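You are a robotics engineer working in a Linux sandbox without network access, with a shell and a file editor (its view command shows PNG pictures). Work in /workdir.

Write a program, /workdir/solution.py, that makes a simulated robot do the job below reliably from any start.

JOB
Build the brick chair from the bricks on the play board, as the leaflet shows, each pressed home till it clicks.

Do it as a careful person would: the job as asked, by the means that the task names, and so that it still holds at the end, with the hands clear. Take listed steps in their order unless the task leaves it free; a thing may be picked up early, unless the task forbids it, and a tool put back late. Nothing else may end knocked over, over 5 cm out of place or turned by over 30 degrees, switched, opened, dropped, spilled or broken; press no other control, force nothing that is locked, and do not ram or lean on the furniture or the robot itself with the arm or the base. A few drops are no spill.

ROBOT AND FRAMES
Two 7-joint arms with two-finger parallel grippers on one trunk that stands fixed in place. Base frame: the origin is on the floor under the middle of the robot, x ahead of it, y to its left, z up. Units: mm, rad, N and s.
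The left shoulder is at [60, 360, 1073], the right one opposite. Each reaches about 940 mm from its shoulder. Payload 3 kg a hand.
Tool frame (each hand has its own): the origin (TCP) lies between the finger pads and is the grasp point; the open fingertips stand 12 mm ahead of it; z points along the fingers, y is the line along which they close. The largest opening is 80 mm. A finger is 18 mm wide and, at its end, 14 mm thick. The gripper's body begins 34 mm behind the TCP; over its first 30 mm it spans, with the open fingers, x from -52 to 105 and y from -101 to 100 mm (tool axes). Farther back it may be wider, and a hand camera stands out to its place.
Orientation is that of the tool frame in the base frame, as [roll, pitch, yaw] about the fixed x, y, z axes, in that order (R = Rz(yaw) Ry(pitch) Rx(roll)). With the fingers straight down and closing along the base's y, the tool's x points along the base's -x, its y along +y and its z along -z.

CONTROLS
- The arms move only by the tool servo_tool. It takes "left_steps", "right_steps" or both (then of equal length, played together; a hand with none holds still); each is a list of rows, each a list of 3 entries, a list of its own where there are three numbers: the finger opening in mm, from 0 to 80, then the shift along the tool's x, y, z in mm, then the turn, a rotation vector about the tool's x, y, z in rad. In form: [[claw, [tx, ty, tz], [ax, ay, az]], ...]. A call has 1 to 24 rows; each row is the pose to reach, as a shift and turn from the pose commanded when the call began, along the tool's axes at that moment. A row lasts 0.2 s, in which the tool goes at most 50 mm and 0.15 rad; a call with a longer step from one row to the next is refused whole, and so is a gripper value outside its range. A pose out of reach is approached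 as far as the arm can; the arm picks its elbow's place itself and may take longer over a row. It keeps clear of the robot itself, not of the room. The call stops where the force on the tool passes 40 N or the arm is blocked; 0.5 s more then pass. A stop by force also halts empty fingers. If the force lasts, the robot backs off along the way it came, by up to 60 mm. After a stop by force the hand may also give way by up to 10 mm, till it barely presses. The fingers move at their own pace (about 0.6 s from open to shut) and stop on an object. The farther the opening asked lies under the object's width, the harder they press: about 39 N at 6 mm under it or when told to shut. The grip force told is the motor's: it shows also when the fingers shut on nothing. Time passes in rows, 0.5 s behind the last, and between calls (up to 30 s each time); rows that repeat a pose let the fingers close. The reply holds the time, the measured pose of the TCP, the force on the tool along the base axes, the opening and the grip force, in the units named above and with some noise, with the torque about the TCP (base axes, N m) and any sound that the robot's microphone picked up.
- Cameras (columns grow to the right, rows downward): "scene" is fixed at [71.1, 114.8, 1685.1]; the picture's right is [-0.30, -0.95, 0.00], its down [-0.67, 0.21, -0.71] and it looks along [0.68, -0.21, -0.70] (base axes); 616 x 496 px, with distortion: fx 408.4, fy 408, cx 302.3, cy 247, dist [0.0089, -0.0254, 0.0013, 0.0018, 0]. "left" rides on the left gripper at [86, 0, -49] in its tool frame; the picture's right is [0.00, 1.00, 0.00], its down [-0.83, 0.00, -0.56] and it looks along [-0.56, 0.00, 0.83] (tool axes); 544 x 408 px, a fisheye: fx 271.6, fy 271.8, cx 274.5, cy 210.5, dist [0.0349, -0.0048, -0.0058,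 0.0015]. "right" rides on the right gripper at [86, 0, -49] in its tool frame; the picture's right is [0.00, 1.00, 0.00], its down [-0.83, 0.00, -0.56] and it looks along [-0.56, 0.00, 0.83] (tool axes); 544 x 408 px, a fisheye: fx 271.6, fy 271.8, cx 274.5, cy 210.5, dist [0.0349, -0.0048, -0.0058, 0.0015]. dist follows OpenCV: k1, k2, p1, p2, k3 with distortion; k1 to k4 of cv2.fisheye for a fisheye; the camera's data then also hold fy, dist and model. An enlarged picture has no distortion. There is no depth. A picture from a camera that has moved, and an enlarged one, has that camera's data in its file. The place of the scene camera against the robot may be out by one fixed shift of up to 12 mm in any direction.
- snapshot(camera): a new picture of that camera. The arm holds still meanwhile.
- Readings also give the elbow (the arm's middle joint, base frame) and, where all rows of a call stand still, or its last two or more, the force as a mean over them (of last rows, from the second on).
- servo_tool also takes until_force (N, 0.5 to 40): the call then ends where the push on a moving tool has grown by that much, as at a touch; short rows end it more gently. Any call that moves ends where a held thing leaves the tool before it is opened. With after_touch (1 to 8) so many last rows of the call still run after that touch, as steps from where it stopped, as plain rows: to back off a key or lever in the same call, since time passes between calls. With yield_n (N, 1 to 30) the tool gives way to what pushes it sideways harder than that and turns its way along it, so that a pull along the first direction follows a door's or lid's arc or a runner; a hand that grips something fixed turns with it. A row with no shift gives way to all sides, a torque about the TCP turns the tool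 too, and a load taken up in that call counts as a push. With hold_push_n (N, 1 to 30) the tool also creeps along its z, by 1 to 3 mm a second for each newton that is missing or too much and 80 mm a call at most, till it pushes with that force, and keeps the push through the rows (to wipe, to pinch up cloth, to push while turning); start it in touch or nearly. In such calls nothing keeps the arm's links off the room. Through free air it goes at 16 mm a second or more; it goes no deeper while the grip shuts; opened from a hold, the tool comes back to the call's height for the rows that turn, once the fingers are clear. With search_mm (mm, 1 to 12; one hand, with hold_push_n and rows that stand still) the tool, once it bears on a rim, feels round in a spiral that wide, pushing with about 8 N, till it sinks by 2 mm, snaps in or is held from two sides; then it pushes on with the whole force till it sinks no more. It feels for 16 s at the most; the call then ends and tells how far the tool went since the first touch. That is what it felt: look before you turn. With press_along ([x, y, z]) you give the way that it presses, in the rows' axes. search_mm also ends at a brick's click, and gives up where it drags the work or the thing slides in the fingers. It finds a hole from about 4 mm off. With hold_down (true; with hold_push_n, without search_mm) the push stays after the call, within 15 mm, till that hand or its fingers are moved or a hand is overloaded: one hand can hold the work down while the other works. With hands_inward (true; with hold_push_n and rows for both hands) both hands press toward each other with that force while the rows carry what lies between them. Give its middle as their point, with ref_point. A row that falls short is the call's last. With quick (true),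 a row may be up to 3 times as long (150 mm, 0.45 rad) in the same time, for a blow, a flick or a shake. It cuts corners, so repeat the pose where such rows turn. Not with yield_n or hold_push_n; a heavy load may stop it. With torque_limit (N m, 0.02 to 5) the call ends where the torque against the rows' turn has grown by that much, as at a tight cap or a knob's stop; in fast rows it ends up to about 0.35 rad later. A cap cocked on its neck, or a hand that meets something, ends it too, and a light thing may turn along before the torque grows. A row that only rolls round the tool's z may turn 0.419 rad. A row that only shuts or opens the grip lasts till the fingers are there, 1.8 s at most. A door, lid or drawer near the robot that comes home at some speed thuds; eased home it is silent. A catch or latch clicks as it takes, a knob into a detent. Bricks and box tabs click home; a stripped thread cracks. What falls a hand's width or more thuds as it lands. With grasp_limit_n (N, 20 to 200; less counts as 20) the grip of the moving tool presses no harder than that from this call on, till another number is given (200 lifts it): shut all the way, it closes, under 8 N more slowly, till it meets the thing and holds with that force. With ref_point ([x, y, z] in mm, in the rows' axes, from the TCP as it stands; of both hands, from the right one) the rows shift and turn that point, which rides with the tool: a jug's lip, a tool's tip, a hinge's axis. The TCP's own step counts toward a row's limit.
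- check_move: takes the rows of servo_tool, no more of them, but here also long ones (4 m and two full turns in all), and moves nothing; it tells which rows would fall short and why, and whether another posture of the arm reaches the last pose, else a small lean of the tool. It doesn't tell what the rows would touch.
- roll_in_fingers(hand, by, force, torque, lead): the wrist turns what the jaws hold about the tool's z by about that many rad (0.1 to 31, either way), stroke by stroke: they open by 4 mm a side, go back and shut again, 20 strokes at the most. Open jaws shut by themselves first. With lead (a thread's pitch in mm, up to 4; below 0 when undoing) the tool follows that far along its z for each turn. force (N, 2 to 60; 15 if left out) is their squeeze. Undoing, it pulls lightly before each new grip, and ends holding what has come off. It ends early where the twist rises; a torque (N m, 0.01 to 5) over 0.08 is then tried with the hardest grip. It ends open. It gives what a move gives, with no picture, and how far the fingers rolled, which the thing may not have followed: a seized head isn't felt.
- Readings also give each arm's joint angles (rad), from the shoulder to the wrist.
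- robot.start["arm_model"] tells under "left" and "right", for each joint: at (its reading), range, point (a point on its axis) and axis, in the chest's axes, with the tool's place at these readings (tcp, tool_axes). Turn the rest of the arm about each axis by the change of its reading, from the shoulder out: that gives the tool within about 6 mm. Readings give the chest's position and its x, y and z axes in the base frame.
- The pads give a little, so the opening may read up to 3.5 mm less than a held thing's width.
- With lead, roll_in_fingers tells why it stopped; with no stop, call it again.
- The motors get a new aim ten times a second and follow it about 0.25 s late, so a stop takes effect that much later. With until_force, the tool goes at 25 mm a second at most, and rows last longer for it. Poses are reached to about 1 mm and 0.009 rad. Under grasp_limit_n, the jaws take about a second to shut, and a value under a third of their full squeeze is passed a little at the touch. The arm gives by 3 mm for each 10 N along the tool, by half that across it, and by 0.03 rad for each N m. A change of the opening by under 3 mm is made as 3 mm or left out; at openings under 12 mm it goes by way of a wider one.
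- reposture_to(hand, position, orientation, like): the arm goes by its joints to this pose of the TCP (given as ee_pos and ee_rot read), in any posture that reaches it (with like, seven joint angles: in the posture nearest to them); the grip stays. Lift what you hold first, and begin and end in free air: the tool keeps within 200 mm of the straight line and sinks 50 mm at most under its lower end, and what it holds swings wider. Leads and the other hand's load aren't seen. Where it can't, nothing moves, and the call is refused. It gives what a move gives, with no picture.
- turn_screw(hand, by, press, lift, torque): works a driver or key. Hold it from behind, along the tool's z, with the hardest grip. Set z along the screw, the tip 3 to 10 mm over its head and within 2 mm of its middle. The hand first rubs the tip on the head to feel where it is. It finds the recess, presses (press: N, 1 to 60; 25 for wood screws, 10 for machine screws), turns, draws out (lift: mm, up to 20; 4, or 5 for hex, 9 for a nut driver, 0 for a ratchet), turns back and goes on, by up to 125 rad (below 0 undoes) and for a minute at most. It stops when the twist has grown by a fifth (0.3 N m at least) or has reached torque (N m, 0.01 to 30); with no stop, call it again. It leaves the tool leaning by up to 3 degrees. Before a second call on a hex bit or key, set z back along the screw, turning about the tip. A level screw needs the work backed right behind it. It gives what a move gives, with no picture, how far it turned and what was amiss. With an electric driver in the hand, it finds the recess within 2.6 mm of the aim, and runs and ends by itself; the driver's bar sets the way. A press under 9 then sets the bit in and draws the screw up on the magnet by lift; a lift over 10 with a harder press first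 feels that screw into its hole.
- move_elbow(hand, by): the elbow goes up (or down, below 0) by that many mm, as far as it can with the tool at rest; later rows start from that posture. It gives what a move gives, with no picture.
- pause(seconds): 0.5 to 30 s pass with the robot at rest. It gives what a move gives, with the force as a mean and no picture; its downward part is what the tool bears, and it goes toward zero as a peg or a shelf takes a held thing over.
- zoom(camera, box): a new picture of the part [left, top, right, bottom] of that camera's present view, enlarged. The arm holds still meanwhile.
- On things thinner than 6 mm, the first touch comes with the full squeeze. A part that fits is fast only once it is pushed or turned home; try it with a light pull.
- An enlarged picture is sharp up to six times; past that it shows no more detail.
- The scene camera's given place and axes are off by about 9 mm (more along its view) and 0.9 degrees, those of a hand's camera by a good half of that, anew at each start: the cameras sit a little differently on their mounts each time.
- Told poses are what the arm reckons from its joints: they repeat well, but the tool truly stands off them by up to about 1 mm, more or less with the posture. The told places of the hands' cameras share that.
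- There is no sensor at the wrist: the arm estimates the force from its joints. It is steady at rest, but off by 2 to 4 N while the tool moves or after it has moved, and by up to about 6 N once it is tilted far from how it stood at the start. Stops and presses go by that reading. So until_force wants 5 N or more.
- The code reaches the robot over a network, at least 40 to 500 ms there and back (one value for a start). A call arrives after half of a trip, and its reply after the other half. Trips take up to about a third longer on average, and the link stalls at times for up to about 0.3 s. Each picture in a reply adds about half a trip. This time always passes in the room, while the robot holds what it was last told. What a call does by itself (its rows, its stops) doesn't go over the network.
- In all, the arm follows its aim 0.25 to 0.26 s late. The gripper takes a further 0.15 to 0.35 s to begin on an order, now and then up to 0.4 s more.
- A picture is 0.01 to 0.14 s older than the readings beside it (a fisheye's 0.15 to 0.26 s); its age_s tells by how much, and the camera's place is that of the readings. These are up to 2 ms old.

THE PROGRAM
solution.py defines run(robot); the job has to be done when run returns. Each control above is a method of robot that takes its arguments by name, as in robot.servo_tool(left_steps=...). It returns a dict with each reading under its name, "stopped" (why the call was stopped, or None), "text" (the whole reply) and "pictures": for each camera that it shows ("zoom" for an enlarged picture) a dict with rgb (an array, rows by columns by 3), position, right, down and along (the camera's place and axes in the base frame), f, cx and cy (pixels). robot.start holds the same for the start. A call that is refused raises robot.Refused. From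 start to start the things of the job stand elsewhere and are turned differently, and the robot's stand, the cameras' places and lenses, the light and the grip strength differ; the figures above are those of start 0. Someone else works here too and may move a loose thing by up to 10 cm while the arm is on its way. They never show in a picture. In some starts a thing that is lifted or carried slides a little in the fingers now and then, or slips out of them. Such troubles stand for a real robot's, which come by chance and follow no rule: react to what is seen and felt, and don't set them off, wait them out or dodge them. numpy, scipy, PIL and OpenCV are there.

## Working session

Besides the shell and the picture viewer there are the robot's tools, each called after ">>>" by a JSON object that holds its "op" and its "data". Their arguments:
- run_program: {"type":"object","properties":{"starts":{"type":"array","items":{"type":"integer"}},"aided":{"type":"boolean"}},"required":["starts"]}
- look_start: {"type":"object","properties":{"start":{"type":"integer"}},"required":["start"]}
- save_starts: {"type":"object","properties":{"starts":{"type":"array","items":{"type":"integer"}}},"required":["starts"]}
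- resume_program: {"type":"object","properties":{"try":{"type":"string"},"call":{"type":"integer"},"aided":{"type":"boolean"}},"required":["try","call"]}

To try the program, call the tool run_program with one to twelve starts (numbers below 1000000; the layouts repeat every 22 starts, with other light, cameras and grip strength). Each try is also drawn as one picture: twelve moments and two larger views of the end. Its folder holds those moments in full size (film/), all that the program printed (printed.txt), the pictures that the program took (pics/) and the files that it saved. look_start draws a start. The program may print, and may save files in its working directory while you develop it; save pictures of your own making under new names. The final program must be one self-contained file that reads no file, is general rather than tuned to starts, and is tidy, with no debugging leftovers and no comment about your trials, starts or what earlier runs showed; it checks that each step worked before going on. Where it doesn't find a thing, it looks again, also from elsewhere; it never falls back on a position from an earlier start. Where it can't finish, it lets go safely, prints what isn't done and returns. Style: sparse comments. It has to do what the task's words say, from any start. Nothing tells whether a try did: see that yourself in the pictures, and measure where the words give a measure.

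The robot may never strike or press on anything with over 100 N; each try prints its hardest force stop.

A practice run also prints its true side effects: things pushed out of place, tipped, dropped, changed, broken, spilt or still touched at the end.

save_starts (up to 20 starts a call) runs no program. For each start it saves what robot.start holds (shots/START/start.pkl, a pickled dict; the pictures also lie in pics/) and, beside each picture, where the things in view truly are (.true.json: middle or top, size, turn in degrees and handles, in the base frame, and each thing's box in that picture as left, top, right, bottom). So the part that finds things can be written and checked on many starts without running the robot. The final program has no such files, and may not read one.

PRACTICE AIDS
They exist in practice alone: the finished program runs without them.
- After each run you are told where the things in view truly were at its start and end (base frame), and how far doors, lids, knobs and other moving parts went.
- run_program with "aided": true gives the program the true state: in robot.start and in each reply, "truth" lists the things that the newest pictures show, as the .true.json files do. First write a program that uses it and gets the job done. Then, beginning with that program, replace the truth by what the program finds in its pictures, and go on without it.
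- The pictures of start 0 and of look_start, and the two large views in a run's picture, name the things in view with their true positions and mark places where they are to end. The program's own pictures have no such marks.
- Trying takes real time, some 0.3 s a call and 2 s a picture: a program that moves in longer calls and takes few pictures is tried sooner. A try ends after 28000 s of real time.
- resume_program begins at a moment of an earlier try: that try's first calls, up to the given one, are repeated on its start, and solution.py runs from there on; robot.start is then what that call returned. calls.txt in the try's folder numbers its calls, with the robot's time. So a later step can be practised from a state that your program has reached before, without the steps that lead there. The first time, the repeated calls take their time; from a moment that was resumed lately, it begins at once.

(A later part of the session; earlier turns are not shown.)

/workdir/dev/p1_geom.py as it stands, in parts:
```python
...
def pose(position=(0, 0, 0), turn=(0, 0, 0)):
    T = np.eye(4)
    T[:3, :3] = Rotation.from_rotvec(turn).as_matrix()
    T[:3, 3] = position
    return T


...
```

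>>> {"op": "run_program", "data": {"starts": [1,6,7,13,16,18,44,46,48,53,54,55], "aided": true}}

```text
start 1: the program ran to its end; ended at 829 s after 650 calls; force stops 0; side effects: none; picture: runs/015_start1/film.png
truly, at the start (base frame, mm): green base plate middle [491.0, 61.0, 794.0], turned -92.0 degrees; brown two-by-two brick middle [599.0, 82.0, 801.0], turned 147.0 degrees; brown two-by-two brick middle [552.0, -34.0, 801.0], turned -134.0 degrees; brown two-by-two brick middle [645.0, -9.0, 801.0], turned -150.0 degrees; brown two-by-two brick middle [671.0, 87.0, 801.0], turned 74.0 degrees; yellow two-by-eight brick middle [547.0, -191.0, 801.0], turned 86.0 degrees; yellow two-by-eight brick middle [529.0, 162.0, 801.0], turned 1.0 degrees; red two-by-six building plate middle [625.0, 241.0, 794.0], turned 89.0 degrees; red two-by-six building plate middle [684.0, 185.0, 794.0], turned 90.0 degrees; yellow two-by-two brick middle [393.0, -121.0, 796.0], turned -84.0 degrees; yellow two-by-two brick middle [410.0, 283.0, 797.0], turned 20.0 degrees; orange two-by-six building plate middle [678.0, 338.0, 785.0], turned 0.0 degrees; yellow two-by-two brick middle [774.0, 155.0, 797.0], turned -103.0 degrees; yellow two-by-two brick middle [629.0, -157.0, 801.0], turned -168.0 degrees; orange two-by-six brick middle [550.0, 300.0, 801.0], turned 75.0 degrees; storage box left latch middle [769.0, -236.0, 926.0], turned to -0.0 degrees (shut 0.0, open 120.0)
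truly, at the end (base frame, mm): green base plate middle [495.0, 60.0, 794.0], turned -92.0 degrees; brown two-by-two brick middle [448.0, 94.0, 807.0], turned 178.0 degrees; brown two-by-two brick middle [542.0, 26.0, 807.0], turned -92.0 degrees; brown two-by-two brick middle [544.0, 90.0, 807.0], turned 178.0 degrees; brown two-by-two brick middle [446.0, 30.0, 807.0], turned 88.0 degrees; yellow two-by-eight brick middle [494.0, 28.0, 826.0], turned 178.0 degrees; yellow two-by-eight brick middle [496.0, 92.0, 826.0], turned -2.0 degrees; red two-by-six building plate middle [495.0, 60.0, 839.0], turned 88.0 degrees; red two-by-six building plate middle [447.0, 62.0, 839.0], turned 88.0 degrees; yellow two-by-two brick middle [544.0, 90.0, 846.0], turned -2.0 degrees; yellow two-by-two brick middle [544.0, 90.0, 871.0], turned -2.0 degrees; orange two-by-six building plate middle [543.0, 58.0, 858.0], turned -92.0 degrees; yellow two-by-two brick middle [542.0, 26.0, 871.0], turned 178.0 degrees; yellow two-by-two brick middle [542.0, 26.0, 846.0], turned -92.0 degrees; orange two-by-six brick middle [543.0, 59.0, 890.0], turned 88.0 degrees
truly, parts that move: storage box left latch turns from 0 (shut) to 120 (open) degrees: -0 at the start, -0 to -0 on the way, -0 at the end
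Trying again: the fingers did not get round the orange 2x6 plate
Trying again: the orange 2x6 plate lies less handy than it seemed
The chair is built.

start 6: the program ran to its end; ended at 784 s after 608 calls; force stops 0; side effects: none; picture: runs/015_start6/film.png
truly, at the start (base frame, mm): green base plate middle [636.0, -104.0, 794.0], turned -49.0 degrees; brown two-by-two brick middle [515.0, -76.0, 801.0], turned -88.0 degrees; brown two-by-two brick middle [684.0, -171.0, 801.0], turned 136.0 degrees; brown two-by-two brick middle [614.0, -10.0, 801.0], turned 21.0 degrees; brown two-by-two brick middle [805.0, -250.0, 801.0], turned 163.0 degrees; yellow two-by-eight brick middle [887.0, -173.0, 801.0], turned -110.0 degrees; yellow two-by-eight brick middle [897.0, -47.0, 801.0], turned 34.0 degrees; red two-by-six building plate middle [561.0, 132.0, 794.0], turned 175.0 degrees; red two-by-six building plate middle [684.0, 78.0, 794.0], turned 73.0 degrees; yellow two-by-two brick middle [767.0, -300.0, 801.0], turned 157.0 degrees; yellow two-by-two brick middle [782.0, 147.0, 798.0], turned 24.0 degrees; orange two-by-six building plate middle [448.0, 4.0, 794.0], turned 0.0 degrees; yellow two-by-two brick middle [714.0, -24.0, 801.0], turned -64.0 degrees; yellow two-by-two brick middle [774.0, -123.0, 801.0], turned 148.0 degrees; orange two-by-six brick middle [525.0, 46.0, 801.0], turned -50.0 degrees; play board middle [707.0, -41.0, 784.0], turned -49.0 degrees
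truly, at the end (base frame, mm): green base plate middle [644.0, -106.0, 794.0], turned -48.0 degrees; brown two-by-two brick middle [659.0, -50.0, 807.0], turned -48.0 degrees; brown two-by-two brick middle [630.0, -162.0, 807.0], turned 42.0 degrees; brown two-by-two brick middle [701.0, -98.0, 807.0], turned -48.0 degrees; brown two-by-two brick middle [587.0, -114.0, 807.0], turned 132.0 degrees; yellow two-by-eight brick middle [666.0, -130.0, 826.0], turned 42.0 degrees; yellow two-by-eight brick middle [623.0, -82.0, 826.0], turned -138.0 degrees; red two-by-six building plate middle [680.0, -74.0, 839.0], turned 132.0 degrees; red two-by-six building plate middle [644.0, -106.0, 839.0], turned 132.0 degrees; yellow two-by-two brick middle [630.0, -162.0, 846.0], turned 132.0 degrees; yellow two-by-two brick middle [630.0, -162.0, 871.0], turned -48.0 degrees; orange two-by-six building plate middle [608.0, -138.0, 858.0], turned -48.0 degrees; yellow two-by-two brick middle [587.0, -114.0, 871.0], turned 42.0 degrees; yellow two-by-two brick middle [587.0, -114.0, 846.0], turned 42.0 degrees; orange two-by-six brick middle [609.0, -138.0, 890.0], turned -48.0 degrees; charging stand middle [530.0, 531.0, 826.0], turned -45.0 degrees
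truly, parts that move: storage box left latch turns from 0 (shut) to 120 (open) degrees: -0 at the start, -0 to -0 on the way, -0 at the end
The chair is built.

start 7: the program crashed; ended at 1956 s after 736 calls; force stops 0; side effects: none; picture: runs/015_start7/film.png
truly, at the start (base frame, mm): green base plate middle [631.0, -83.0, 794.0], turned -43.0 degrees; brown two-by-two brick middle [575.0, -14.0, 801.0], turned -45.0 degrees; brown two-by-two brick middle [717.0, -241.0, 801.0], turned 58.0 degrees; brown two-by-two brick middle [562.0, 191.0, 801.0], turned 47.0 degrees; brown two-by-two brick middle [770.0, 169.0, 796.0], turned 49.0 degrees; yellow two-by-eight brick middle [841.0, -97.0, 801.0], turned 136.0 degrees; yellow two-by-eight brick middle [715.0, 35.0, 801.0], turned -104.0 degrees; red two-by-six building plate middle [671.0, 166.0, 794.0], turned -161.0 degrees; red two-by-six building plate middle [868.0, 2.0, 794.0], turned -95.0 degrees; yellow two-by-two brick middle [715.0, -134.0, 801.0], turned -130.0 degrees; yellow two-by-two brick middle [412.0, 26.0, 801.0], turned 29.0 degrees; orange two-by-six building plate middle [497.0, -68.0, 793.0], turned 137.0 degrees; yellow two-by-two brick middle [813.0, -195.0, 801.0], turned -27.0 degrees; yellow two-by-two brick middle [655.0, -187.0, 801.0], turned -71.0 degrees; orange two-by-six brick middle [544.0, 71.0, 801.0], turned -12.0 degrees; tennis ball middle [706.0, 362.0, 813.0], turned -57.0 degrees
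truly, at the end (base frame, mm): green base plate middle [644.0, -84.0, 794.0], turned -38.0 degrees; brown two-by-two brick middle [589.0, -102.0, 807.0], turned -38.0 degrees; brown two-by-two brick middle [640.0, -141.0, 807.0], turned 52.0 degrees; brown two-by-two brick middle [699.0, -66.0, 807.0], turned 52.0 degrees; brown two-by-two brick middle [649.0, -26.0, 807.0], turned -38.0 degrees; yellow two-by-eight brick middle [841.0, -97.0, 801.0], turned 136.0 degrees; yellow two-by-eight brick middle [711.0, 24.0, 801.0], turned -60.0 degrees; red two-by-six building plate middle [671.0, 166.0, 794.0], turned -161.0 degrees; red two-by-six building plate middle [869.0, 2.0, 794.0], turned -95.0 degrees; yellow two-by-two brick middle [716.0, -134.0, 801.0], turned -130.0 degrees; yellow two-by-two brick middle [412.0, 26.0, 801.0], turned 29.0 degrees; orange two-by-six building plate middle [496.0, -68.0, 792.0], turned 137.0 degrees; yellow two-by-two brick middle [813.0, -195.0, 801.0], turned -27.0 degrees; yellow two-by-two brick middle [656.0, -188.0, 801.0], turned -71.0 degrees; orange two-by-six brick middle [544.0, 71.0, 801.0], turned -12.0 degrees; play board middle [694.0, -12.0, 784.0], turned -42.0 degrees
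Trying again: the orange 2x6 plate lies less handy than it seemed
guard

start 13: the program ran to its end; ended at 868 s after 628 calls; force stops 0; side effects: none; picture: runs/015_start13/film.png
truly, at the start (base frame, mm): green base plate middle [624.0, -148.0, 794.0], turned 133.0 degrees; brown two-by-two brick middle [714.0, 174.0, 801.0], turned -154.0 degrees; brown two-by-two brick middle [824.0, -163.0, 801.0], turned 9.0 degrees; brown two-by-two brick middle [655.0, 288.0, 792.0], turned -76.0 degrees; brown two-by-two brick middle [865.0, -202.0, 801.0], turned 156.0 degrees; yellow two-by-eight brick middle [794.0, -293.0, 801.0], turned 41.0 degrees; yellow two-by-eight brick middle [622.0, 105.0, 801.0], turned -46.0 degrees; red two-by-six building plate middle [448.0, -21.0, 790.0], turned 128.0 degrees; red two-by-six building plate middle [755.0, 83.0, 794.0], turned 131.0 degrees; yellow two-by-two brick middle [683.0, -255.0, 792.0], turned 148.0 degrees; yellow two-by-two brick middle [692.0, -31.0, 801.0], turned -150.0 degrees; orange two-by-six building plate middle [579.0, -68.0, 794.0], turned 48.0 degrees; yellow two-by-two brick middle [751.0, -226.0, 801.0], turned -66.0 degrees; yellow two-by-two brick middle [802.0, 113.0, 801.0], turned 161.0 degrees; orange two-by-six brick middle [480.0, 59.0, 801.0], turned -52.0 degrees; tennis ball middle [747.0, 338.0, 813.0], turned -44.0 degrees
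truly, at the end (base frame, mm): green base plate middle [739.0, -147.0, 794.0], turned 136.0 degrees; brown two-by-two brick middle [795.0, -135.0, 807.0], turned 136.0 degrees; brown two-by-two brick middle [728.0, -204.0, 807.0], turned 136.0 degrees; brown two-by-two brick middle [749.0, -91.0, 807.0], turned -134.0 degrees; brown two-by-two brick middle [682.0, -160.0, 807.0], turned -134.0 degrees; yellow two-by-eight brick middle [762.0, -170.0, 826.0], turned 46.0 degrees; yellow two-by-eight brick middle [716.0, -125.0, 826.0], turned -134.0 degrees; red two-by-six building plate middle [739.0, -147.0, 839.0], turned 136.0 degrees; red two-by-six building plate middle [772.0, -113.0, 839.0], turned -44.0 degrees; yellow two-by-two brick middle [682.0, -160.0, 846.0], turned 136.0 degrees; yellow two-by-two brick middle [729.0, -204.0, 871.0], turned 136.0 degrees; orange two-by-six building plate middle [705.0, -182.0, 858.0], turned 136.0 degrees; yellow two-by-two brick middle [728.0, -204.0, 846.0], turned -134.0 degrees; yellow two-by-two brick middle [683.0, -159.0, 871.0], turned 136.0 degrees; orange two-by-six brick middle [706.0, -182.0, 890.0], turned -44.0 degrees; charging stand middle [530.0, 531.0, 826.0], turned -45.0 degrees
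truly, parts that move: storage box left latch turns from 0 (shut) to 120 (open) degrees: -0 at the start, -0 to -0 on the way, -0 at the end
Trying again: the fingers did not get round the red 2x6 plate
The chair is built.

start 16: the program ran to its end; ended at 1604 s after 1179 calls; force stops 4, the hardest at 50 N; side effects: brick chair on the floor; picture: runs/015_start16/film.png
truly, at the start (base frame, mm): green base plate middle [655.0, -21.0, 794.0], turned -44.0 degrees; brown two-by-two brick middle [742.0, 250.0, 801.0], turned 113.0 degrees; brown two-by-two brick middle [813.0, -174.0, 801.0], turned -91.0 degrees; brown two-by-two brick middle [648.0, 93.0, 801.0], turned -86.0 degrees; brown two-by-two brick middle [748.0, -231.0, 798.0], turned 15.0 degrees; yellow two-by-eight brick middle [865.0, -40.0, 801.0], turned 134.0 degrees; yellow two-by-eight brick middle [712.0, 105.0, 801.0], turned 134.0 degrees; red two-by-six building plate middle [652.0, 231.0, 794.0], turned 111.0 degrees; red two-by-six building plate middle [817.0, 179.0, 794.0], turned 174.0 degrees; yellow two-by-two brick middle [889.0, -154.0, 798.0], turned -16.0 degrees; yellow two-by-two brick middle [448.0, 149.0, 797.0], turned -2.0 degrees; orange two-by-six building plate middle [468.0, 66.0, 794.0], turned 16.0 degrees; yellow two-by-two brick middle [640.0, 342.0, 797.0], turned 46.0 degrees; yellow two-by-two brick middle [831.0, -111.0, 801.0], turned 27.0 degrees; orange two-by-six brick middle [532.0, 119.0, 801.0], turned -45.0 degrees; tennis ball middle [717.0, 380.0, 813.0], turned -25.0 degrees
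truly, at the end (base frame, mm): green base plate middle [679.0, -17.0, 794.0], turned -49.0 degrees; brown two-by-two brick middle [695.0, 38.0, 807.0], turned 131.0 degrees; brown two-by-two brick middle [622.0, -24.0, 807.0], turned -139.0 degrees; brown two-by-two brick middle [664.0, -73.0, 807.0], turned -49.0 degrees; brown two-by-two brick middle [737.0, -10.0, 807.0], turned 41.0 degrees; yellow two-by-eight brick middle [700.0, -42.0, 826.0], turned 41.0 degrees; yellow two-by-eight brick middle [659.0, 7.0, 826.0], turned 41.0 degrees; red two-by-six building plate middle [679.0, -17.0, 839.0], turned 131.0 degrees; red two-by-six building plate middle [716.0, 14.0, 839.0], turned 131.0 degrees; yellow two-by-two brick middle [339.0, -143.0, 12.0], turned -20.0 degrees; yellow two-by-two brick middle [622.0, -24.0, 846.0], turned -49.0 degrees; orange two-by-six building plate middle [643.0, -49.0, 858.0], turned 131.0 degrees; yellow two-by-two brick middle [664.0, -73.0, 871.0], turned -49.0 degrees; yellow two-by-two brick middle [664.0, -73.0, 846.0], turned 131.0 degrees; orange two-by-six brick middle [533.0, 118.0, 801.0], turned -45.0 degrees; charging stand middle [530.0, 601.0, 826.0], turned -45.0 degrees
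truly, parts that move: storage box left latch turns from 0 (shut) to 120 (open) degrees: -0 at the start, -0 to -0 on the way, -0 at the end; scale tare button slides from 0 (shut) to 2 (open) mm: -0 at the start, -0 to -0 on the way, -0 at the end
Trying again: the yellow 2x8 brick lies less handy than it seemed
Trying again: the yellow 2x2 brick is not home
Trying again: the right hand was stopped on its way: stopped in row 2 (right hand): the force on the tool passed its limit at 42 N (the readings are from after the stop); the commanded pose is now the measured one
Trying again: no yellow 2x2 brick is to be seen
Trying again: no yellow 2x2 brick is to be seen
Trying again: no yellow 2x2 brick is to be seen
Trying again: no yellow 2x2 brick is to be seen
Trying again: no yellow 2x2 brick is to be seen
Trying again: no yellow 2x2 brick is to be seen
Trying again: no yellow 2x2 brick is to be seen
Trying again: no yellow 2x2 brick is to be seen
Trying again: no yellow 2x2 brick is to be seen
Trying again: no yellow 2x2 brick is to be seen
Trying again: no yellow 2x2 brick is to be seen
Not done, as no yellow 2x2 brick is to be seen. Still to go on: yellow 2x2 brick, orange 2x6 brick

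start 18: the program ran to its end; ended at 900 s after 764 calls; force stops 0; side effects: none; picture: runs/015_start18/film.png
truly, at the start (base frame, mm): green base plate middle [664.0, 74.0, 794.0], turned 142.0 degrees; brown two-by-two brick middle [422.0, 182.0, 801.0], turned -52.0 degrees; brown two-by-two brick middle [774.0, -32.0, 801.0], turned -83.0 degrees; brown two-by-two brick middle [767.0, 200.0, 801.0], turned 75.0 degrees; brown two-by-two brick middle [846.0, -49.0, 801.0], turned -16.0 degrees; yellow two-by-eight brick middle [900.0, 133.0, 801.0], turned -116.0 degrees; yellow two-by-eight brick middle [696.0, 179.0, 801.0], turned 136.0 degrees; red two-by-six building plate middle [619.0, 326.0, 794.0], turned 35.0 degrees; red two-by-six building plate middle [726.0, 292.0, 794.0], turned -131.0 degrees; yellow two-by-two brick middle [653.0, -59.0, 801.0], turned 166.0 degrees; yellow two-by-two brick middle [579.0, 235.0, 801.0], turned -149.0 degrees; orange two-by-six building plate middle [471.0, 116.0, 794.0], turned 72.0 degrees; yellow two-by-two brick middle [877.0, 9.0, 801.0], turned -10.0 degrees; yellow two-by-two brick middle [787.0, -105.0, 801.0], turned -131.0 degrees; orange two-by-six brick middle [516.0, 189.0, 801.0], turned -44.0 degrees; tennis ball middle [730.0, 430.0, 813.0], turned -57.0 degrees
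truly, at the end (base frame, mm): green base plate middle [674.0, 71.0, 794.0], turned 144.0 degrees; brown two-by-two brick middle [620.0, 51.0, 807.0], turned -36.0 degrees; brown two-by-two brick middle [728.0, 92.0, 807.0], turned -126.0 degrees; brown two-by-two brick middle [672.0, 14.0, 807.0], turned 54.0 degrees; brown two-by-two brick middle [676.0, 129.0, 807.0], turned -36.0 degrees; yellow two-by-eight brick middle [700.0, 53.0, 826.0], turned -126.0 degrees; yellow two-by-eight brick middle [648.0, 90.0, 826.0], turned 54.0 degrees; red two-by-six building plate middle [702.0, 110.0, 839.0], turned -36.0 degrees; red two-by-six building plate middle [674.0, 71.0, 839.0], turned -36.0 degrees; yellow two-by-two brick middle [672.0, 14.0, 871.0], turned 144.0 degrees; yellow two-by-two brick middle [672.0, 14.0, 846.0], turned 144.0 degrees; orange two-by-six building plate middle [647.0, 32.0, 858.0], turned 144.0 degrees; yellow two-by-two brick middle [621.0, 51.0, 871.0], turned -126.0 degrees; yellow two-by-two brick middle [621.0, 51.0, 846.0], turned -125.0 degrees; orange two-by-six brick middle [646.0, 32.0, 890.0], turned -36.0 degrees
truly, parts that move: storage box left latch turns from 0 (shut) to 120 (open) degrees: -0 at the start, -0 to -0 on the way, -0 at the end
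Trying again: the yellow 2x8 brick is no longer between the fingers
Trying again: the right hand finds no free way
The chair is built.

start 44: the program ran to its end; ended at 959 s after 606 calls; force stops 0; side effects: none; picture: runs/015_start44/film.png
truly, at the start (base frame, mm): green base plate middle [532.0, -51.0, 794.0], turned -27.0 degrees; brown two-by-two brick middle [658.0, -1.0, 801.0], turned -9.0 degrees; brown two-by-two brick middle [772.0, -174.0, 801.0], turned 124.0 degrees; brown two-by-two brick middle [648.0, 223.0, 801.0], turned 158.0 degrees; brown two-by-two brick middle [724.0, 178.0, 801.0], turned 64.0 degrees; yellow two-by-eight brick middle [844.0, -139.0, 801.0], turned 160.0 degrees; yellow two-by-eight brick middle [653.0, 87.0, 801.0], turned 133.0 degrees; red two-by-six building plate middle [556.0, 183.0, 794.0], turned 136.0 degrees; red two-by-six building plate middle [683.0, 136.0, 794.0], turned -42.0 degrees; yellow two-by-two brick middle [723.0, -76.0, 801.0], turned 82.0 degrees; yellow two-by-two brick middle [560.0, 330.0, 792.0], turned 141.0 degrees; orange two-by-six building plate middle [432.0, 65.0, 794.0], turned -45.0 degrees; yellow two-by-two brick middle [627.0, -203.0, 796.0], turned -116.0 degrees; yellow two-by-two brick middle [682.0, -129.0, 801.0], turned 79.0 degrees; orange two-by-six brick middle [448.0, 129.0, 801.0], turned -31.0 degrees; tennis ball middle [664.0, 378.0, 813.0], turned -45.0 degrees
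truly, at the end (base frame, mm): green base plate middle [568.0, 11.0, 794.0], turned -28.0 degrees; brown two-by-two brick middle [573.0, -46.0, 807.0], turned -28.0 degrees; brown two-by-two brick middle [517.0, -16.0, 807.0], turned 152.0 degrees; brown two-by-two brick middle [562.0, 68.0, 807.0], turned 62.0 degrees; brown two-by-two brick middle [618.0, 38.0, 807.0], turned -118.0 degrees; yellow two-by-eight brick middle [539.0, 26.0, 826.0], turned -118.0 degrees; yellow two-by-eight brick middle [596.0, -4.0, 826.0], turned 62.0 degrees; red two-by-six building plate middle [590.0, 53.0, 839.0], turned 152.0 degrees; red two-by-six building plate middle [568.0, 11.0, 839.0], turned -28.0 degrees; yellow two-by-two brick middle [517.0, -16.0, 846.0], turned 62.0 degrees; yellow two-by-two brick middle [574.0, -46.0, 871.0], turned -28.0 degrees; orange two-by-six building plate middle [545.0, -31.0, 858.0], turned -28.0 degrees; yellow two-by-two brick middle [517.0, -16.0, 871.0], turned -118.0 degrees; yellow two-by-two brick middle [574.0, -46.0, 845.0], turned 62.0 degrees; orange two-by-six brick middle [545.0, -32.0, 891.0], turned -28.0 degrees
truly, parts that move: storage box left latch turns from 0 (shut) to 120 (open) degrees: -0 at the start, -0 to -0 on the way, -0 at the end
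Trying again: the brown 2x2 brick is not where it was seen
The chair is built.

start 46: the program ran to its end; ended at 671 s after 600 calls; force stops 0; side effects: none; picture: runs/015_start46/film.png
truly, at the start (base frame, mm): green base plate middle [620.0, -69.0, 794.0], turned -44.0 degrees; brown two-by-two brick middle [568.0, -3.0, 801.0], turned 112.0 degrees; brown two-by-two brick middle [753.0, -101.0, 801.0], turned 71.0 degrees; brown two-by-two brick middle [552.0, 257.0, 792.0], turned -144.0 degrees; brown two-by-two brick middle [816.0, -184.0, 801.0], turned 61.0 degrees; yellow two-by-eight brick middle [855.0, -114.0, 801.0], turned -32.0 degrees; yellow two-by-eight brick middle [639.0, 216.0, 801.0], turned 5.0 degrees; red two-by-six building plate middle [577.0, 151.0, 794.0], turned 137.0 degrees; red two-by-six building plate middle [742.0, 141.0, 794.0], turned 12.0 degrees; yellow two-by-two brick middle [745.0, -232.0, 801.0], turned -43.0 degrees; yellow two-by-two brick middle [604.0, 42.0, 801.0], turned 177.0 degrees; orange two-by-six building plate middle [423.0, 86.0, 794.0], turned -52.0 degrees; yellow two-by-two brick middle [708.0, -154.0, 801.0], turned 50.0 degrees; yellow two-by-two brick middle [806.0, -256.0, 797.0], turned 121.0 degrees; orange two-by-six brick middle [500.0, 129.0, 801.0], turned 168.0 degrees; tennis ball middle [694.0, 331.0, 813.0], turned -32.0 degrees
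truly, at the end (base frame, mm): green base plate middle [634.0, -65.0, 794.0], turned -44.0 degrees; brown two-by-two brick middle [624.0, -122.0, 807.0], turned 46.0 degrees; brown two-by-two brick middle [577.0, -78.0, 807.0], turned 46.0 degrees; brown two-by-two brick middle [644.0, -8.0, 807.0], turned 46.0 degrees; brown two-by-two brick middle [690.0, -52.0, 807.0], turned 46.0 degrees; yellow two-by-eight brick middle [611.0, -43.0, 826.0], turned 46.0 degrees; yellow two-by-eight brick middle [657.0, -87.0, 826.0], turned 46.0 degrees; red two-by-six building plate middle [667.0, -30.0, 839.0], turned 136.0 degrees; red two-by-six building plate middle [634.0, -65.0, 839.0], turned 136.0 degrees; yellow two-by-two brick middle [577.0, -78.0, 846.0], turned -44.0 degrees; yellow two-by-two brick middle [577.0, -77.0, 871.0], turned 136.0 degrees; orange two-by-six building plate middle [601.0, -100.0, 858.0], turned -44.0 degrees; yellow two-by-two brick middle [624.0, -122.0, 846.0], turned -44.0 degrees; yellow two-by-two brick middle [624.0, -122.0, 871.0], turned 46.0 degrees; orange two-by-six brick middle [601.0, -100.0, 891.0], turned 136.0 degrees; charging stand middle [495.0, 566.0, 826.0], turned -45.0 degrees
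truly, parts that move: storage box left latch turns from 0 (shut) to 120 (open) degrees: -0 at the start, -0 to -0 on the way, -0 at the end
The chair is built.

start 48: the program ran to its end; ended at 1324 s after 949 calls; force stops 2, the hardest at 40 N; side effects: none; picture: runs/015_start48/film.png
truly, at the start (base frame, mm): green base plate middle [578.0, -27.0, 794.0], turned -46.0 degrees; brown two-by-two brick middle [503.0, 42.0, 801.0], turned -131.0 degrees; brown two-by-two brick middle [473.0, -15.0, 801.0], turned -150.0 degrees; brown two-by-two brick middle [650.0, 185.0, 801.0], turned 64.0 degrees; brown two-by-two brick middle [722.0, 155.0, 801.0], turned 41.0 degrees; yellow two-by-eight brick middle [820.0, -101.0, 801.0], turned 156.0 degrees; yellow two-by-eight brick middle [638.0, 97.0, 801.0], turned 132.0 degrees; red two-by-six building plate middle [530.0, 252.0, 794.0], turned 27.0 degrees; red two-by-six building plate middle [612.0, 239.0, 794.0], turned -137.0 degrees; yellow two-by-two brick middle [773.0, -156.0, 801.0], turned 16.0 degrees; yellow two-by-two brick middle [562.0, 162.0, 801.0], turned 73.0 degrees; orange two-by-six building plate middle [376.0, 107.0, 794.0], turned -72.0 degrees; yellow two-by-two brick middle [735.0, -45.0, 801.0], turned -168.0 degrees; yellow two-by-two brick middle [827.0, 30.0, 801.0], turned -141.0 degrees; orange two-by-six brick middle [459.0, 117.0, 801.0], turned -47.0 degrees; play board middle [645.0, 40.0, 784.0], turned -46.0 degrees
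truly, at the end (base frame, mm): green base plate middle [579.0, -36.0, 794.0], turned -47.0 degrees; brown two-by-two brick middle [522.0, -45.0, 807.0], turned -137.0 degrees; brown two-by-two brick middle [566.0, -92.0, 807.0], turned -137.0 degrees; brown two-by-two brick middle [636.0, -26.0, 807.0], turned 43.0 degrees; brown two-by-two brick middle [592.0, 20.0, 807.0], turned 43.0 degrees; yellow two-by-eight brick middle [557.0, -13.0, 826.0], turned -137.0 degrees; yellow two-by-eight brick middle [601.0, -59.0, 826.0], turned 43.0 degrees; red two-by-six building plate middle [579.0, -36.0, 839.0], turned 133.0 degrees; red two-by-six building plate middle [614.0, -3.0, 839.0], turned -47.0 degrees; yellow two-by-two brick middle [566.0, -92.0, 846.0], turned 43.0 degrees; yellow two-by-two brick middle [542.0, -66.0, 815.0], turned -138.0 degrees; orange two-by-six building plate middle [544.0, -69.0, 858.0], turned -47.0 degrees; yellow two-by-two brick middle [522.0, -46.0, 846.0], turned -137.0 degrees; yellow two-by-two brick middle [566.0, -92.0, 871.0], turned -137.0 degrees; orange two-by-six brick middle [459.0, 117.0, 801.0], turned -47.0 degrees
truly, parts that move: storage box left latch turns from 0 (shut) to 120 (open) degrees: -0 at the start, -0 to -0 on the way, -0 at the end
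Trying again: the yellow 2x2 brick is not home
Trying again: no yellow 2x2 brick is to be seen
Trying again: no yellow 2x2 brick is to be seen
Trying again: no yellow 2x2 brick is to be seen
Trying again: no yellow 2x2 brick is to be seen
Trying again: no yellow 2x2 brick is to be seen
Trying again: no yellow 2x2 brick is to be seen
Trying again: no yellow 2x2 brick is to be seen
Trying again: no yellow 2x2 brick is to be seen
Trying again: no yellow 2x2 brick is to be seen
Trying again: no yellow 2x2 brick is to be seen
Trying again: no yellow 2x2 brick is to be seen
Not done, as no yellow 2x2 brick is to be seen. Still to go on: yellow 2x2 brick, orange 2x6 brick

start 53: the program ran to its end; ended at 776 s after 557 calls; force stops 0; side effects: none; picture: runs/015_start53/film.png
truly, at the start (base frame, mm): green base plate middle [552.0, -106.0, 794.0], turned -17.0 degrees; brown two-by-two brick middle [730.0, 122.0, 801.0], turned -52.0 degrees; brown two-by-two brick middle [658.0, -260.0, 801.0], turned 180.0 degrees; brown two-by-two brick middle [554.0, 93.0, 801.0], turned 15.0 degrees; brown two-by-two brick middle [686.0, -209.0, 801.0], turned -121.0 degrees; yellow two-by-eight brick middle [813.0, -61.0, 801.0], turned -47.0 degrees; yellow two-by-eight brick middle [697.0, -11.0, 801.0], turned -113.0 degrees; red two-by-six building plate middle [470.0, 153.0, 793.0], turned -69.0 degrees; red two-by-six building plate middle [647.0, 110.0, 794.0], turned -27.0 degrees; yellow two-by-two brick middle [767.0, -247.0, 801.0], turned -117.0 degrees; yellow two-by-two brick middle [600.0, 235.0, 801.0], turned -178.0 degrees; orange two-by-six building plate middle [452.0, -18.0, 794.0], turned 140.0 degrees; yellow two-by-two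 brick middle [774.0, -177.0, 801.0], turned 72.0 degrees; yellow two-by-two brick middle [642.0, -181.0, 801.0], turned 44.0 degrees; orange two-by-six brick middle [463.0, 46.0, 801.0], turned -46.0 degrees; tennis ball middle [690.0, 327.0, 813.0], turned -64.0 degrees
truly, at the end (base frame, mm): green base plate middle [600.0, -60.0, 794.0], turned -17.0 degrees; brown two-by-two brick middle [584.0, -5.0, 807.0], turned -17.0 degrees; brown two-by-two brick middle [556.0, -96.0, 807.0], turned 163.0 degrees; brown two-by-two brick middle [617.0, -115.0, 807.0], turned -17.0 degrees; brown two-by-two brick middle [645.0, -23.0, 807.0], turned -17.0 degrees; yellow two-by-eight brick middle [570.0, -50.0, 826.0], turned -107.0 degrees; yellow two-by-eight brick middle [631.0, -69.0, 826.0], turned -107.0 degrees; red two-by-six building plate middle [614.0, -14.0, 839.0], turned -17.0 degrees; red two-by-six building plate middle [600.0, -60.0, 839.0], turned -17.0 degrees; yellow two-by-two brick middle [556.0, -96.0, 846.0], turned -107.0 degrees; yellow two-by-two brick middle [617.0, -115.0, 871.0], turned 163.0 degrees; orange two-by-six building plate middle [586.0, -106.0, 858.0], turned 163.0 degrees; yellow two-by-two brick middle [617.0, -115.0, 846.0], turned 73.0 degrees; yellow two-by-two brick middle [556.0, -96.0, 871.0], turned -17.0 degrees; orange two-by-six brick middle [587.0, -105.0, 890.0], turned 163.0 degrees; charging stand middle [460.0, 530.0, 826.0], turned -45.0 degrees
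truly, parts that move: storage box left latch turns from 0 (shut) to 120 (open) degrees: -0 at the start, -0 to -0 on the way, -0 at the end
The chair is built.

start 54: the program ran to its end; ended at 808 s after 645 calls; force stops 1, the hardest at 40 N; side effects: none; picture: runs/015_start54/film.png
truly, at the start (base frame, mm): green base plate middle [584.0, -96.0, 794.0], turned -45.0 degrees; brown two-by-two brick middle [422.0, 97.0, 801.0], turned 68.0 degrees; brown two-by-two brick middle [581.0, -228.0, 792.0], turned 47.0 degrees; brown two-by-two brick middle [639.0, 199.0, 801.0], turned -117.0 degrees; brown two-by-two brick middle [741.0, -112.0, 801.0], turned -60.0 degrees; yellow two-by-eight brick middle [839.0, -171.0, 801.0], turned 45.0 degrees; yellow two-by-eight brick middle [643.0, 28.0, 801.0], turned 133.0 degrees; red two-by-six building plate middle [531.0, 8.0, 794.0], turned -31.0 degrees; red two-by-six building plate middle [627.0, 129.0, 794.0], turned 136.0 degrees; yellow two-by-two brick middle [742.0, -26.0, 801.0], turned -143.0 degrees; yellow two-by-two brick middle [717.0, 164.0, 797.0], turned 135.0 degrees; orange two-by-six building plate middle [388.0, -4.0, 794.0], turned -25.0 degrees; yellow two-by-two brick middle [726.0, -173.0, 801.0], turned -67.0 degrees; yellow two-by-two brick middle [766.0, -237.0, 801.0], turned -43.0 degrees; orange two-by-six brick middle [735.0, 78.0, 801.0], turned -102.0 degrees; tennis ball middle [649.0, 313.0, 813.0], turned -8.0 degrees
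truly, at the end (base frame, mm): green base plate middle [593.0, -96.0, 794.0], turned -46.0 degrees; brown two-by-two brick middle [650.0, -86.0, 807.0], turned 44.0 degrees; brown two-by-two brick middle [581.0, -153.0, 807.0], turned 44.0 degrees; brown two-by-two brick middle [605.0, -40.0, 807.0], turned -136.0 degrees; brown two-by-two brick middle [536.0, -107.0, 807.0], turned -46.0 degrees; yellow two-by-eight brick middle [571.0, -73.0, 826.0], turned 44.0 degrees; yellow two-by-eight brick middle [615.0, -119.0, 826.0], turned 44.0 degrees; red two-by-six building plate middle [593.0, -96.0, 839.0], turned -46.0 degrees; red two-by-six building plate middle [628.0, -63.0, 839.0], turned -46.0 degrees; yellow two-by-two brick middle [537.0, -107.0, 871.0], turned -136.0 degrees; yellow two-by-two brick middle [581.0, -153.0, 871.0], turned 134.0 degrees; orange two-by-six building plate middle [559.0, -130.0, 858.0], turned -46.0 degrees; yellow two-by-two brick middle [581.0, -153.0, 846.0], turned -136.0 degrees; yellow two-by-two brick middle [536.0, -107.0, 845.0], turned -46.0 degrees; orange two-by-six brick middle [559.0, -130.0, 890.0], turned -46.0 degrees; charging stand middle [460.0, 530.0, 826.0], turned -45.0 degrees
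truly, parts that move: storage box left latch turns from 0 (shut) to 120 (open) degrees: -0 at the start, -0 to -0 on the way, -0 at the end
Trying again: the brown 2x2 brick is not where it was seen
Trying again: the yellow 2x2 brick is no longer between the fingers
Trying again: the fingers did not get round the red 2x6 plate
The chair is built.

start 55: the program ran to its end; ended at 877 s after 584 calls; force stops 0; side effects: none; picture: runs/015_start55/film.png
truly, at the start (base frame, mm): green base plate middle [568.0, -105.0, 794.0], turned -46.0 degrees; brown two-by-two brick middle [600.0, 13.0, 801.0], turned 86.0 degrees; brown two-by-two brick middle [596.0, -208.0, 801.0], turned 47.0 degrees; brown two-by-two brick middle [599.0, 230.0, 801.0], turned 168.0 degrees; brown two-by-two brick middle [779.0, -238.0, 801.0], turned 162.0 degrees; yellow two-by-eight brick middle [777.0, -130.0, 801.0], turned 133.0 degrees; yellow two-by-eight brick middle [696.0, 72.0, 801.0], turned -127.0 degrees; red two-by-six building plate middle [555.0, 82.0, 794.0], turned -142.0 degrees; red two-by-six building plate middle [648.0, 174.0, 794.0], turned -136.0 degrees; yellow two-by-two brick middle [517.0, -11.0, 801.0], turned -167.0 degrees; yellow two-by-two brick middle [671.0, -38.0, 801.0], turned 73.0 degrees; orange two-by-six building plate middle [407.0, 0.0, 794.0], turned -46.0 degrees; yellow two-by-two brick middle [669.0, -236.0, 801.0], turned 119.0 degrees; yellow two-by-two brick middle [712.0, -288.0, 801.0], turned 28.0 degrees; orange two-by-six brick middle [448.0, 39.0, 801.0], turned -47.0 degrees; tennis ball middle [657.0, 282.0, 813.0], turned -44.0 degrees
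truly, at the end (base frame, mm): green base plate middle [574.0, -99.0, 794.0], turned -46.0 degrees; brown two-by-two brick middle [562.0, -155.0, 807.0], turned 44.0 degrees; brown two-by-two brick middle [517.0, -109.0, 807.0], turned 44.0 degrees; brown two-by-two brick middle [587.0, -43.0, 807.0], turned -136.0 degrees; brown two-by-two brick middle [631.0, -89.0, 807.0], turned 134.0 degrees; yellow two-by-eight brick middle [596.0, -122.0, 826.0], turned 44.0 degrees; yellow two-by-eight brick middle [552.0, -76.0, 826.0], turned -136.0 degrees; red two-by-six building plate middle [574.0, -99.0, 839.0], turned -46.0 degrees; red two-by-six building plate middle [609.0, -66.0, 839.0], turned -46.0 degrees; yellow two-by-two brick middle [518.0, -109.0, 871.0], turned -137.0 degrees; yellow two-by-two brick middle [562.0, -155.0, 871.0], turned 44.0 degrees; orange two-by-six building plate middle [540.0, -132.0, 858.0], turned -46.0 degrees; yellow two-by-two brick middle [562.0, -155.0, 845.0], turned 44.0 degrees; yellow two-by-two brick middle [518.0, -109.0, 845.0], turned 44.0 degrees; orange two-by-six brick middle [540.0, -132.0, 890.0], turned -47.0 degrees; charging stand middle [459.0, 531.0, 826.0], turned -45.0 degrees
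truly, parts that move: storage box left latch turns from 0 (shut) to 120 (open) degrees: -0 at the start, -0 to -0 on the way, -0 at the end
The chair is built.
```

```bash
cd /workdir/runs; f(){ sed 's/rows [0-9]* err \[[^]]*\] [0-9]*//; s/the commanded pose.*//; s/{.until_force.: /uf/; s/ tw .* j7 [-0-9.]*//' | cut -c1-190; }; n=$(grep -n "is not home" 015_start48/log.txt | head -1 | cut -d: -f1); m=$(grep -n "> mount \[built 13" 015_start48/log.txt | head -1 | cut -d: -f1); echo $m $n; sed -n "${m},${n}p" 015_start48/log.txt | f | awk 'NR<12 || /fit|>|PRESS|ASTRAY|click|stop|search|uf/' | tail -60
```

```text
386sed: -e expression #1, char 1: unknown command: ','
```

```bash
cd /workdir/runs; cat > /workdir/dev/f.sh <<'E'
#!/bin/sh
sed -n "$2,$3p" /workdir/runs/$1/log.txt | sed 's/rows [0-9]* err \[[^]]*\] [0-9]*//; s/the commanded pose.*//; s/{.until_force.: /uf/; s/ tw .* j7 [-0-9.]*//; s/  */ /g; s/servo //' | cut -c1-${4:-170}
E
chmod +x /workdir/dev/f.sh; /workdir/dev/f.sh 015_start48 330 392
```

```text
 #359 l t510.7 [564.9 161.9 838. ] F[-0.7 -0.5 -2.5] g46.0 
 #360 l t513.1 [565.5 161.7 807.6] F[ 0.6 -0.3 -0.8] g46.0 uf9} 
 #361 l t515.1 [565.6 161.7 807.9] F[ 0.7 -0.3 -0.3] g31.0 
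 #362 l t516.8 [565.3 162. 848.2] F[-0.6 -1.1 -2.8] g31.0 
 fit #364 measure_held yellow 2x2 brick+0 w4 s=0.78 [565.09 161.76 829.87] y-16.5 t[0.07 0.15] d[0.02 0.08 0.3 ]
> mount [built 9, cpu 43]
 #366 l t524.2 [564.9 -87.2 880.8] F[-0.3 -0.6 -1.6] g31.0 
 fit #368 measure_held yellow 2x2 brick+0 w4 s=0.81 [563.81 -86.35 862.73] y-137.5 t[-0.17 -0.45] d[0.07 0.12 0.05]
 fit #370 locate green base plate+8 w10 s=0.65 [574.66 -29.66 789.8 ] y42.5 t[-0.07 -0.21] d[-3.27 1.67 0.07]
 AIM [-0.56 0.07 -0. ] -0
> press_home [built 9, cpu 45] [560.22 -86.41 852.64] y42.6 t[-0.3 -0.27]
 #372 l t531.4 [560.8 -86.4 859.1] F[-0.8 -1.9 -3. ] g31.0 REL [ 0.53 -0.42 6.46] rot [-2. 5. -2.] uf10} 
 #373 l t532.6 [560.9 -86.5 859.3] F[-0.8 -1.8 -3.1] g31.0 REL [ 0.53 -0.56 6.66] rot [-2. 5. -1.] 
 #374 l t533.9 [559.9 -86.4 859.5] F[-0.2 -1.4 -2.9] g31.0 REL [-0.14 0.19 6.86] rot [-2. 5. -1.] 
 #375 l t535.2 [560.4 -86.6 856.6] F[-2.2 -0.5 1.1] g31.0 REL [ 0.1 -0.33 3.96] rot [-4. 5. -1.] 
 #376 l t536.4 [560. -86.9 858.4] F[-0.6 -0.4 -3.5] g31.0 REL [-0.4 -0.24 5.76] rot [-2. 5. -1.] 
 #377 l t537.7 [559.2 -86.3 859.7] F[-0.2 0.5 -3.7] g31.0 REL [-0.58 0.74 7.06] rot [-2. 5. -1.] 
 #378 l t538.9 [559.5 -86.6 858.3] F[-0.2 0.2 -2.3] g31.0 REL [-0.57 0.31 5.66] rot [-2. 5. -1.] 
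 #379 l t540.2 [560.1 -86.9 856.7] F[-0.9 1.6 0.5] g31.0 REL [-0.33 -0.35 4.06] rot [-4. 5. -1.] 
 #380 l t541.5 [559.9 -86.8 859.4] F[-0.6 0.4 -4.7] g31.0 REL [-0.41 -0.1 6.76] rot [-2. 5. -2.] 
 #381 l t542.7 [560.1 -85.7 859.5] F[-0.3 0.7 -4.7] g31.0 REL [0.48 0.57 6.86] rot [-2. 5. -1.] 
 #382 l t544.0 [561. -86. 859.3] F[-0.4 0.8 -4.3] g31.0 REL [ 0.94 -0.26 6.66] rot [-2. 5. -1.] 
 #383 l t545.2 [561.3 -86.3 856.5] F[-0.5 0.3 1.1] g31.0 REL [ 0.96 -0.76 3.86] rot [-6. 5. 0.] 
 #384 l t546.5 [561.1 -86.2 858.7] F[ 0.1 -0.6 -3.7] g31.0 REL [ 0.88 -0.47 6.06] rot [-2. 5. -1.] 
 #385 l t547.8 [559.4 -86.1 859.7] F[ 0.1 -0.3 -3.5] g31.0 REL [-0.3 0.75 7.06] rot [-2. 5. -1.] 
 #386 l t549.0 [560. -86.3 856.4] F[-2.3 1.7 2.3] g31.0 REL [0. 0.14 3.76] rot [-5. 5. 0.] 
 #387 l t550.3 [560.5 -86.8 856.4] F[-2.8 3.3 6.8] g31.0 REL [ 0.03 -0.6 3.76] rot [-7. 5. -2.] 
 #388 l t551.6 [560.4 -86.9 856.7] F[-3.9 4. 10.6] g31.0 REL [-0.11 -0.61 4.06] rot [-7. 5. -2.] 
 #389 l t552.8 [560.5 -87. 856.6] F[-5.3 3.8 15.8] g31.0 REL [-0.1 -0.78 3.96] rot [-9. 5. -2.] 
 #390 l t554.1 [560.8 -87.3 856.6] F[-6.9 5.2 21.3] g31.0 REL [-0.08 -1.21 3.96] rot [-9. 5. -2.] 
 #391 l t555.3 [561.1 -87.7 856.5] F[-6.6 6.3 26.5] g31.0 REL [-0.13 -1.71 3.86] rot [-9. 5. -2.] 
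 #392 l t556.6 [561.3 -87.9 851.2] F[-3.8 2.5 21.9] g31.2 REL [-0.14 -1.99 -1.44] rot [-9. 4. 0.] 
 #393 l t557.8 [561.5 -88.1 851.1] F[-5. 3.9 25.6] g31.2 REL [-0.13 -2.31 -1.54] rot [-11. 4. 0.] 
 #394 l t559.3 [561.9 -88.1 848.7] F[ 1. -1.2 -2.5] g31.4 REL [ 0.19 -2.62 -3.94] rot [-13. 5. 0.] stopped in row 2 (left hand): the force on the tool passed its limit at
PRESS 9 -3.9 23
> finish_part [built 9, cpu 45] False
 #395 l t560.6 [561.5 -88.3 848.7] F[ 0.8 -1.1 -2.3] g31.4 
 #396 l t562.0 [562.6 -88.6 848.7] F[ 0.5 -1.7 -1.8] g35.3 
 #397 l t563.9 [563. -89.5 898. ] F[ 1.2 -0.4 -1. ] g35.3 
 fit #399 locate green base plate+9 w10 s=0.59 [575.9 -32.04 789.82] y43.2 t[-0.07 -0.25] d[-0.66 -0.57 0.02]
 fit #399 astray yellow 2x2 brick+0 w4 s=0.65 [560.65 -87.54 838.2 ] y43.1 t[-0. 0.6] d[-2.15 0.88 3.84]
ASTRAY 9 4.9
> tap [built 10, cpu 46] [-48. -32. 68.4]
 #401 l t570.1 [562.9 -87.9 890.1] F[-1.1 -1.1 -0.9] g0.0 
 #402 l t573.1 [562. -88.1 873.1] F[-0.1 -1.5 -0.2] g0.0 uf6} stopped in row 11 (left hand): the force on the tool changed by as much as was asked; 
 #403 l t574.3 [562.3 -88.4 873.1] F[-1.4 -0.3 5. ] g0.0 
 #404 l t575.6 [563. -88.8 873.2] F[-2.1 0.9 8.7] g0.0 
 #405 l t576.9 [563.2 -88.8 873.1] F[-3.1 1.4 14. ] g0.0 
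 #406 l t578.1 [563.3 -89. 873. ] F[-4.5 2.7 19.4] g0.0 
 #407 l t579.4 [563.5 -89.2 873. ] F[-5.6 3.8 23.1] g0.0 
 #408 l t580.6 [563.7 -89.5 872.9] F[-6.9 5.2 28.4] g0.0 
 #409 l t582.7 [564.3 -89.4 922.7] F[-0.4 -0.7 -5.5] g0.0 
 #410 l t584.4 [564.3 -89.3 923.2] F[ 0.8 0.1 -3. ] g59.7 
 fit #412 locate green base plate+9 w10 s=0.65 [578.83 -34.64 789.64] y43.8 t[ 0.2 -0.31] d[ 2.93 -2.61 -0.18]
 fit #412 astray yellow 2x2 brick+0 w4 s=0.68 [564.24 -89.72 838.24] y43.2 t[-0.19 0.22] d[-2.2 1.47 4.06]
ASTRAY 9 5.3
!! Trying again: the yellow 2x2 brick is not home
> search [built 9, cpu 47]
 #413 l t588.5 [565.5 -89.5 923.3] F[ 0.2 0.1 -2.1] g59.7 
 #415 l t591.5 [ 539.3 -4.5 1007.4] F[-1.4 -1. -2.1] g79.6 
 fit #418 locate green base plate+8 w10 s=0.70 [581.36 -33.92 789.48] y43.8 t[ 0.09 -0.07] d[ 2.53 0.73 -0.17]
 #420 l t597.4 [ 698.4 -33.5 1054.7] F[-0.8 -0.1 -2.3] g79.6 
 #423 l t601.3 [ 505. 158.4 1062.1] F[-0.5 -0.6 -0.7] g79.6 
```

```bash
cd /workdir/runs; grep -n '^!!' 015_start16/log.txt | head -4 | cut -c1-100; n=$(grep -n "is not home" 015_start16/log.txt | head -1 | cut -d: -f1); /workdir/dev/f.sh 015_start16 $((n-75)) $((n+8)) | awk '/fit|>|PRESS|ASTRAY|click|stop|search|!!/ || NR>25 && NR<48 || NR>74'
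```

```text
218:!! Trying again: the yellow 2x8 brick lies less handy than it seemed
562:!! Trying again: the yellow 2x2 brick is not home
609:!! Trying again: the right hand was stopped on its way: stopped in row 2 (right hand): the force
752:!! Trying again: no yellow 2x2 brick is to be seen
 #562 l t789.5 [649. -85. 861.9] F[-0.8 2.6 4.8] g30.7 REL [ 0.74 -0.11 5.61] rot [-0. -2. -7.] 
 #563 l t790.6 [648.1 -85.1 862.9] F[ 0.2 1.1 -1.6] g30.7 REL [-0.04 0.48 6.61] rot [-0. -6. -7.] 
 #564 l t791.8 [648. -85.6 862.9] F[-0.4 1.1 -2.5] g30.7 REL [-0.47 0.2 6.61] rot [-1. -6. 2.] 
 #565 l t793.0 [648.1 -85.5 863. ] F[-0.4 1.2 -2.4] g30.7 REL [-0.33 0.19 6.71] rot [-1. -6. 2.] 
 #566 l t794.1 [648.2 -86.8 861.7] F[1.4 0.7 3.8] g30.7 REL [-1.12 -0.86 5.41] rot [-5. -2. 3.] 
 #567 l t795.3 [648.3 -86.8 861.6] F[-1.7 2. 7.6] g30.7 REL [-1.03 -0.89 5.31] rot [-3. -1. 2.] 
 #568 l t796.4 [648.3 -86.9 861.6] F[-1. 2.5 12.1] g30.7 REL [-1.01 -0.96 5.31] rot [-3. 3. 2.] 
 #569 l t797.6 [648.3 -87.1 861.3] F[-2.7 3.6 17. ] g30.7 REL [-1.16 -1.1 5.01] rot [-3. 3. 2.] 
 #570 l t798.8 [648.4 -87.2 861.3] F[-3.8 4.8 20.6] g30.7 REL [-1.16 -1.24 5.01] rot [-2. 3. 0.] 
 #571 l t799.9 [648.7 -87.3 861.4] F[-5.6 5.6 25.6] g30.7 REL [-1.11 -1.57 5.11] rot [-4. -1. 0.] 
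 #572 l t801.1 [649. -87.7 861.2] F[-6.2 6.5 28.8] g30.7 REL [-1.2 -2.08 4.91] rot [-5. -1. 0.] 
 #573 l t802.3 [649.4 -88.1 861.1] F[-6.2 6.4 33.8] g30.7 REL [-1.21 -2.75 4.81] rot [-10. -1. 0.] 
 #574 l t803.4 [647.2 -88.4 862.1] F[ 1.1 1.2 -2.1] g30.7 REL [-2.94 -1.37 5.81] rot [-10. -1. 0.] 
 #575 l t820.8 [646.1 -86.8 861.1] F[0.5 0.1 7.6] g30.7 REL [-2.57 0.39 4.81] rot [-17. -2. 17.] {'hold_push_n': 26, 'search_mm': 3} the left tool went since the first to
 #576 l t822.0 [646.5 -87.2 861.1] F[-2.1 1.6 8.9] g30.7 REL [-2.54 0.06 4.81] rot [ -6. 0. -11.] 
 #577 l t823.2 [646.6 -87.2 861. ] F[-1.9 1.7 13.4] g30.7 REL [-2.49 -0.08 4.71] rot [-9. -1. -9.] 
 #578 l t824.3 [646.5 -87. 860.8] F[-3.3 2.8 18.4] g30.7 REL [-2.37 0.09 4.51] rot [-11. 1. -10.] 
 #579 l t825.5 [646.8 -87.2 860.8] F[-4.3 3.5 21.7] g30.7 REL [-2.31 -0.27 4.51] rot [-11. 1. -10.] 
 #580 l t826.7 [647.1 -87.5 860.9] F[-6. 4.9 26.8] g30.7 REL [-2.32 -0.69 4.61] rot [-11. 1. -10.] 
 #581 l t827.9 [647.4 -87.7 860.9] F[-5.7 5.9 31.4] g30.7 REL [-2.21 -1.07 4.61] rot [-12. 3. -11.] 
PRESS 9 4.6 47
> lift_off [built 9, cpu 57]
 fit #584 measure_held yellow 2x2 brick+0 w4 s=0.81 [647.84 -86.46 845.24] y-131.9 t[-0.52 -0.65] d[ 0.12 0.35 -1.24]
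 fit #586 locate green base plate+8 w10 s=0.17 [669.63 -24.53 789.2 ] y44.5 t[-4.06 3.65] d[10.44 3.11 -1.01]
 fit #586 locate green base plate+8 w24 s=0.40 [667.45 -23.2 789.26] y40.7 t[0.31 0.7 ] d[ 8.26 4.43 -0.95]
 #587 l t839.6 [647.6 -86.3 861.2] F[ 2.7 2.4 -0.6] g30.7 uf10} stopped in row 8 (left hand): the force on the tool changed by as much as was asked; 
> finish_part [built 9, cpu 59] False
 fit #592 locate green base plate+9 w10 s=0.15 [667.79 -19.64 791.51] y45.2 t[0.52 0.24] d[8.6 7.99 1.29]
 fit #592 locate green base plate+9 w24 s=0.68 [668.14 -22.26 790.17] y40.9 t[-0.12 -0.13] d[ 8.95 5.38 -0.04]
 fit #592 astray yellow 2x2 brick+0 w4 s=0.26 [657.01 -74.59 839.34] y39.0 t[ 3.82 -3.25] d[4.32 3.38 4.52]
ASTRAY 9 None
> tap [built 10, cpu 61] [-48. -32. 68.4]
 #595 l t854.4 [653. -78.2 873.7] F[ 1.5 -0.2 -0.4] g0.0 uf6} stopped in row 13 (left hand): the force on the tool changed by as much as was asked; 
 fit #606 locate green base plate+9 w10 s=0.71 [671.42 -23.35 790.08] y41.3 t[-0.04 -0.24] d[ 3.28 -1.1 -0.09]
 fit #606 astray yellow 2x2 brick+0 w4 s=0.25 [651.25 -86.13 839.06] y38.3 t[3.06 4.5 ] d[-5.21 -6.87 4.42]
ASTRAY 9 None
!! Trying again: the yellow 2x2 brick is not home
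> search [built 9, cpu 63]
 #607 l t870.3 [653.9 -79.9 923.2] F[ 1.1 0.9 -2.4] g60.5 
 #609 l t873.6 [ 629.2 2.8 1012.3] F[ 0.9 0.3 -1.8] g80.0 
 fit #612 locate green base plate+8 w10 s=0.75 [672.68 -21.42 789.6 ] y41.3 t[ 0.12 -0.06] d[ 1.26 1.93 -0.48]
 #614 l t879.0 [ 704.4 13.5 1055.6] F[-0.3 0.1 -0.2] g80.0 
 fit #616 identify yellow 2x8 brick+0 w59 s=0.15 [ 689.85 -146.4 794.84] y146.7 t[-10.78 27.54] d[ 44.56 -16.9 13.1 ]
 fit #616 identify yellow 2x2 brick+0 w16 s=0.30 [ 660.19 -127.96 782.71] y49.6 t[-4.29 24.52] d[14.9 1.54 0.97]
 #618 l t883.2 [ 575.3 161. 1053.8] F[ 0.8 -1. -1.2] g80.0 
```

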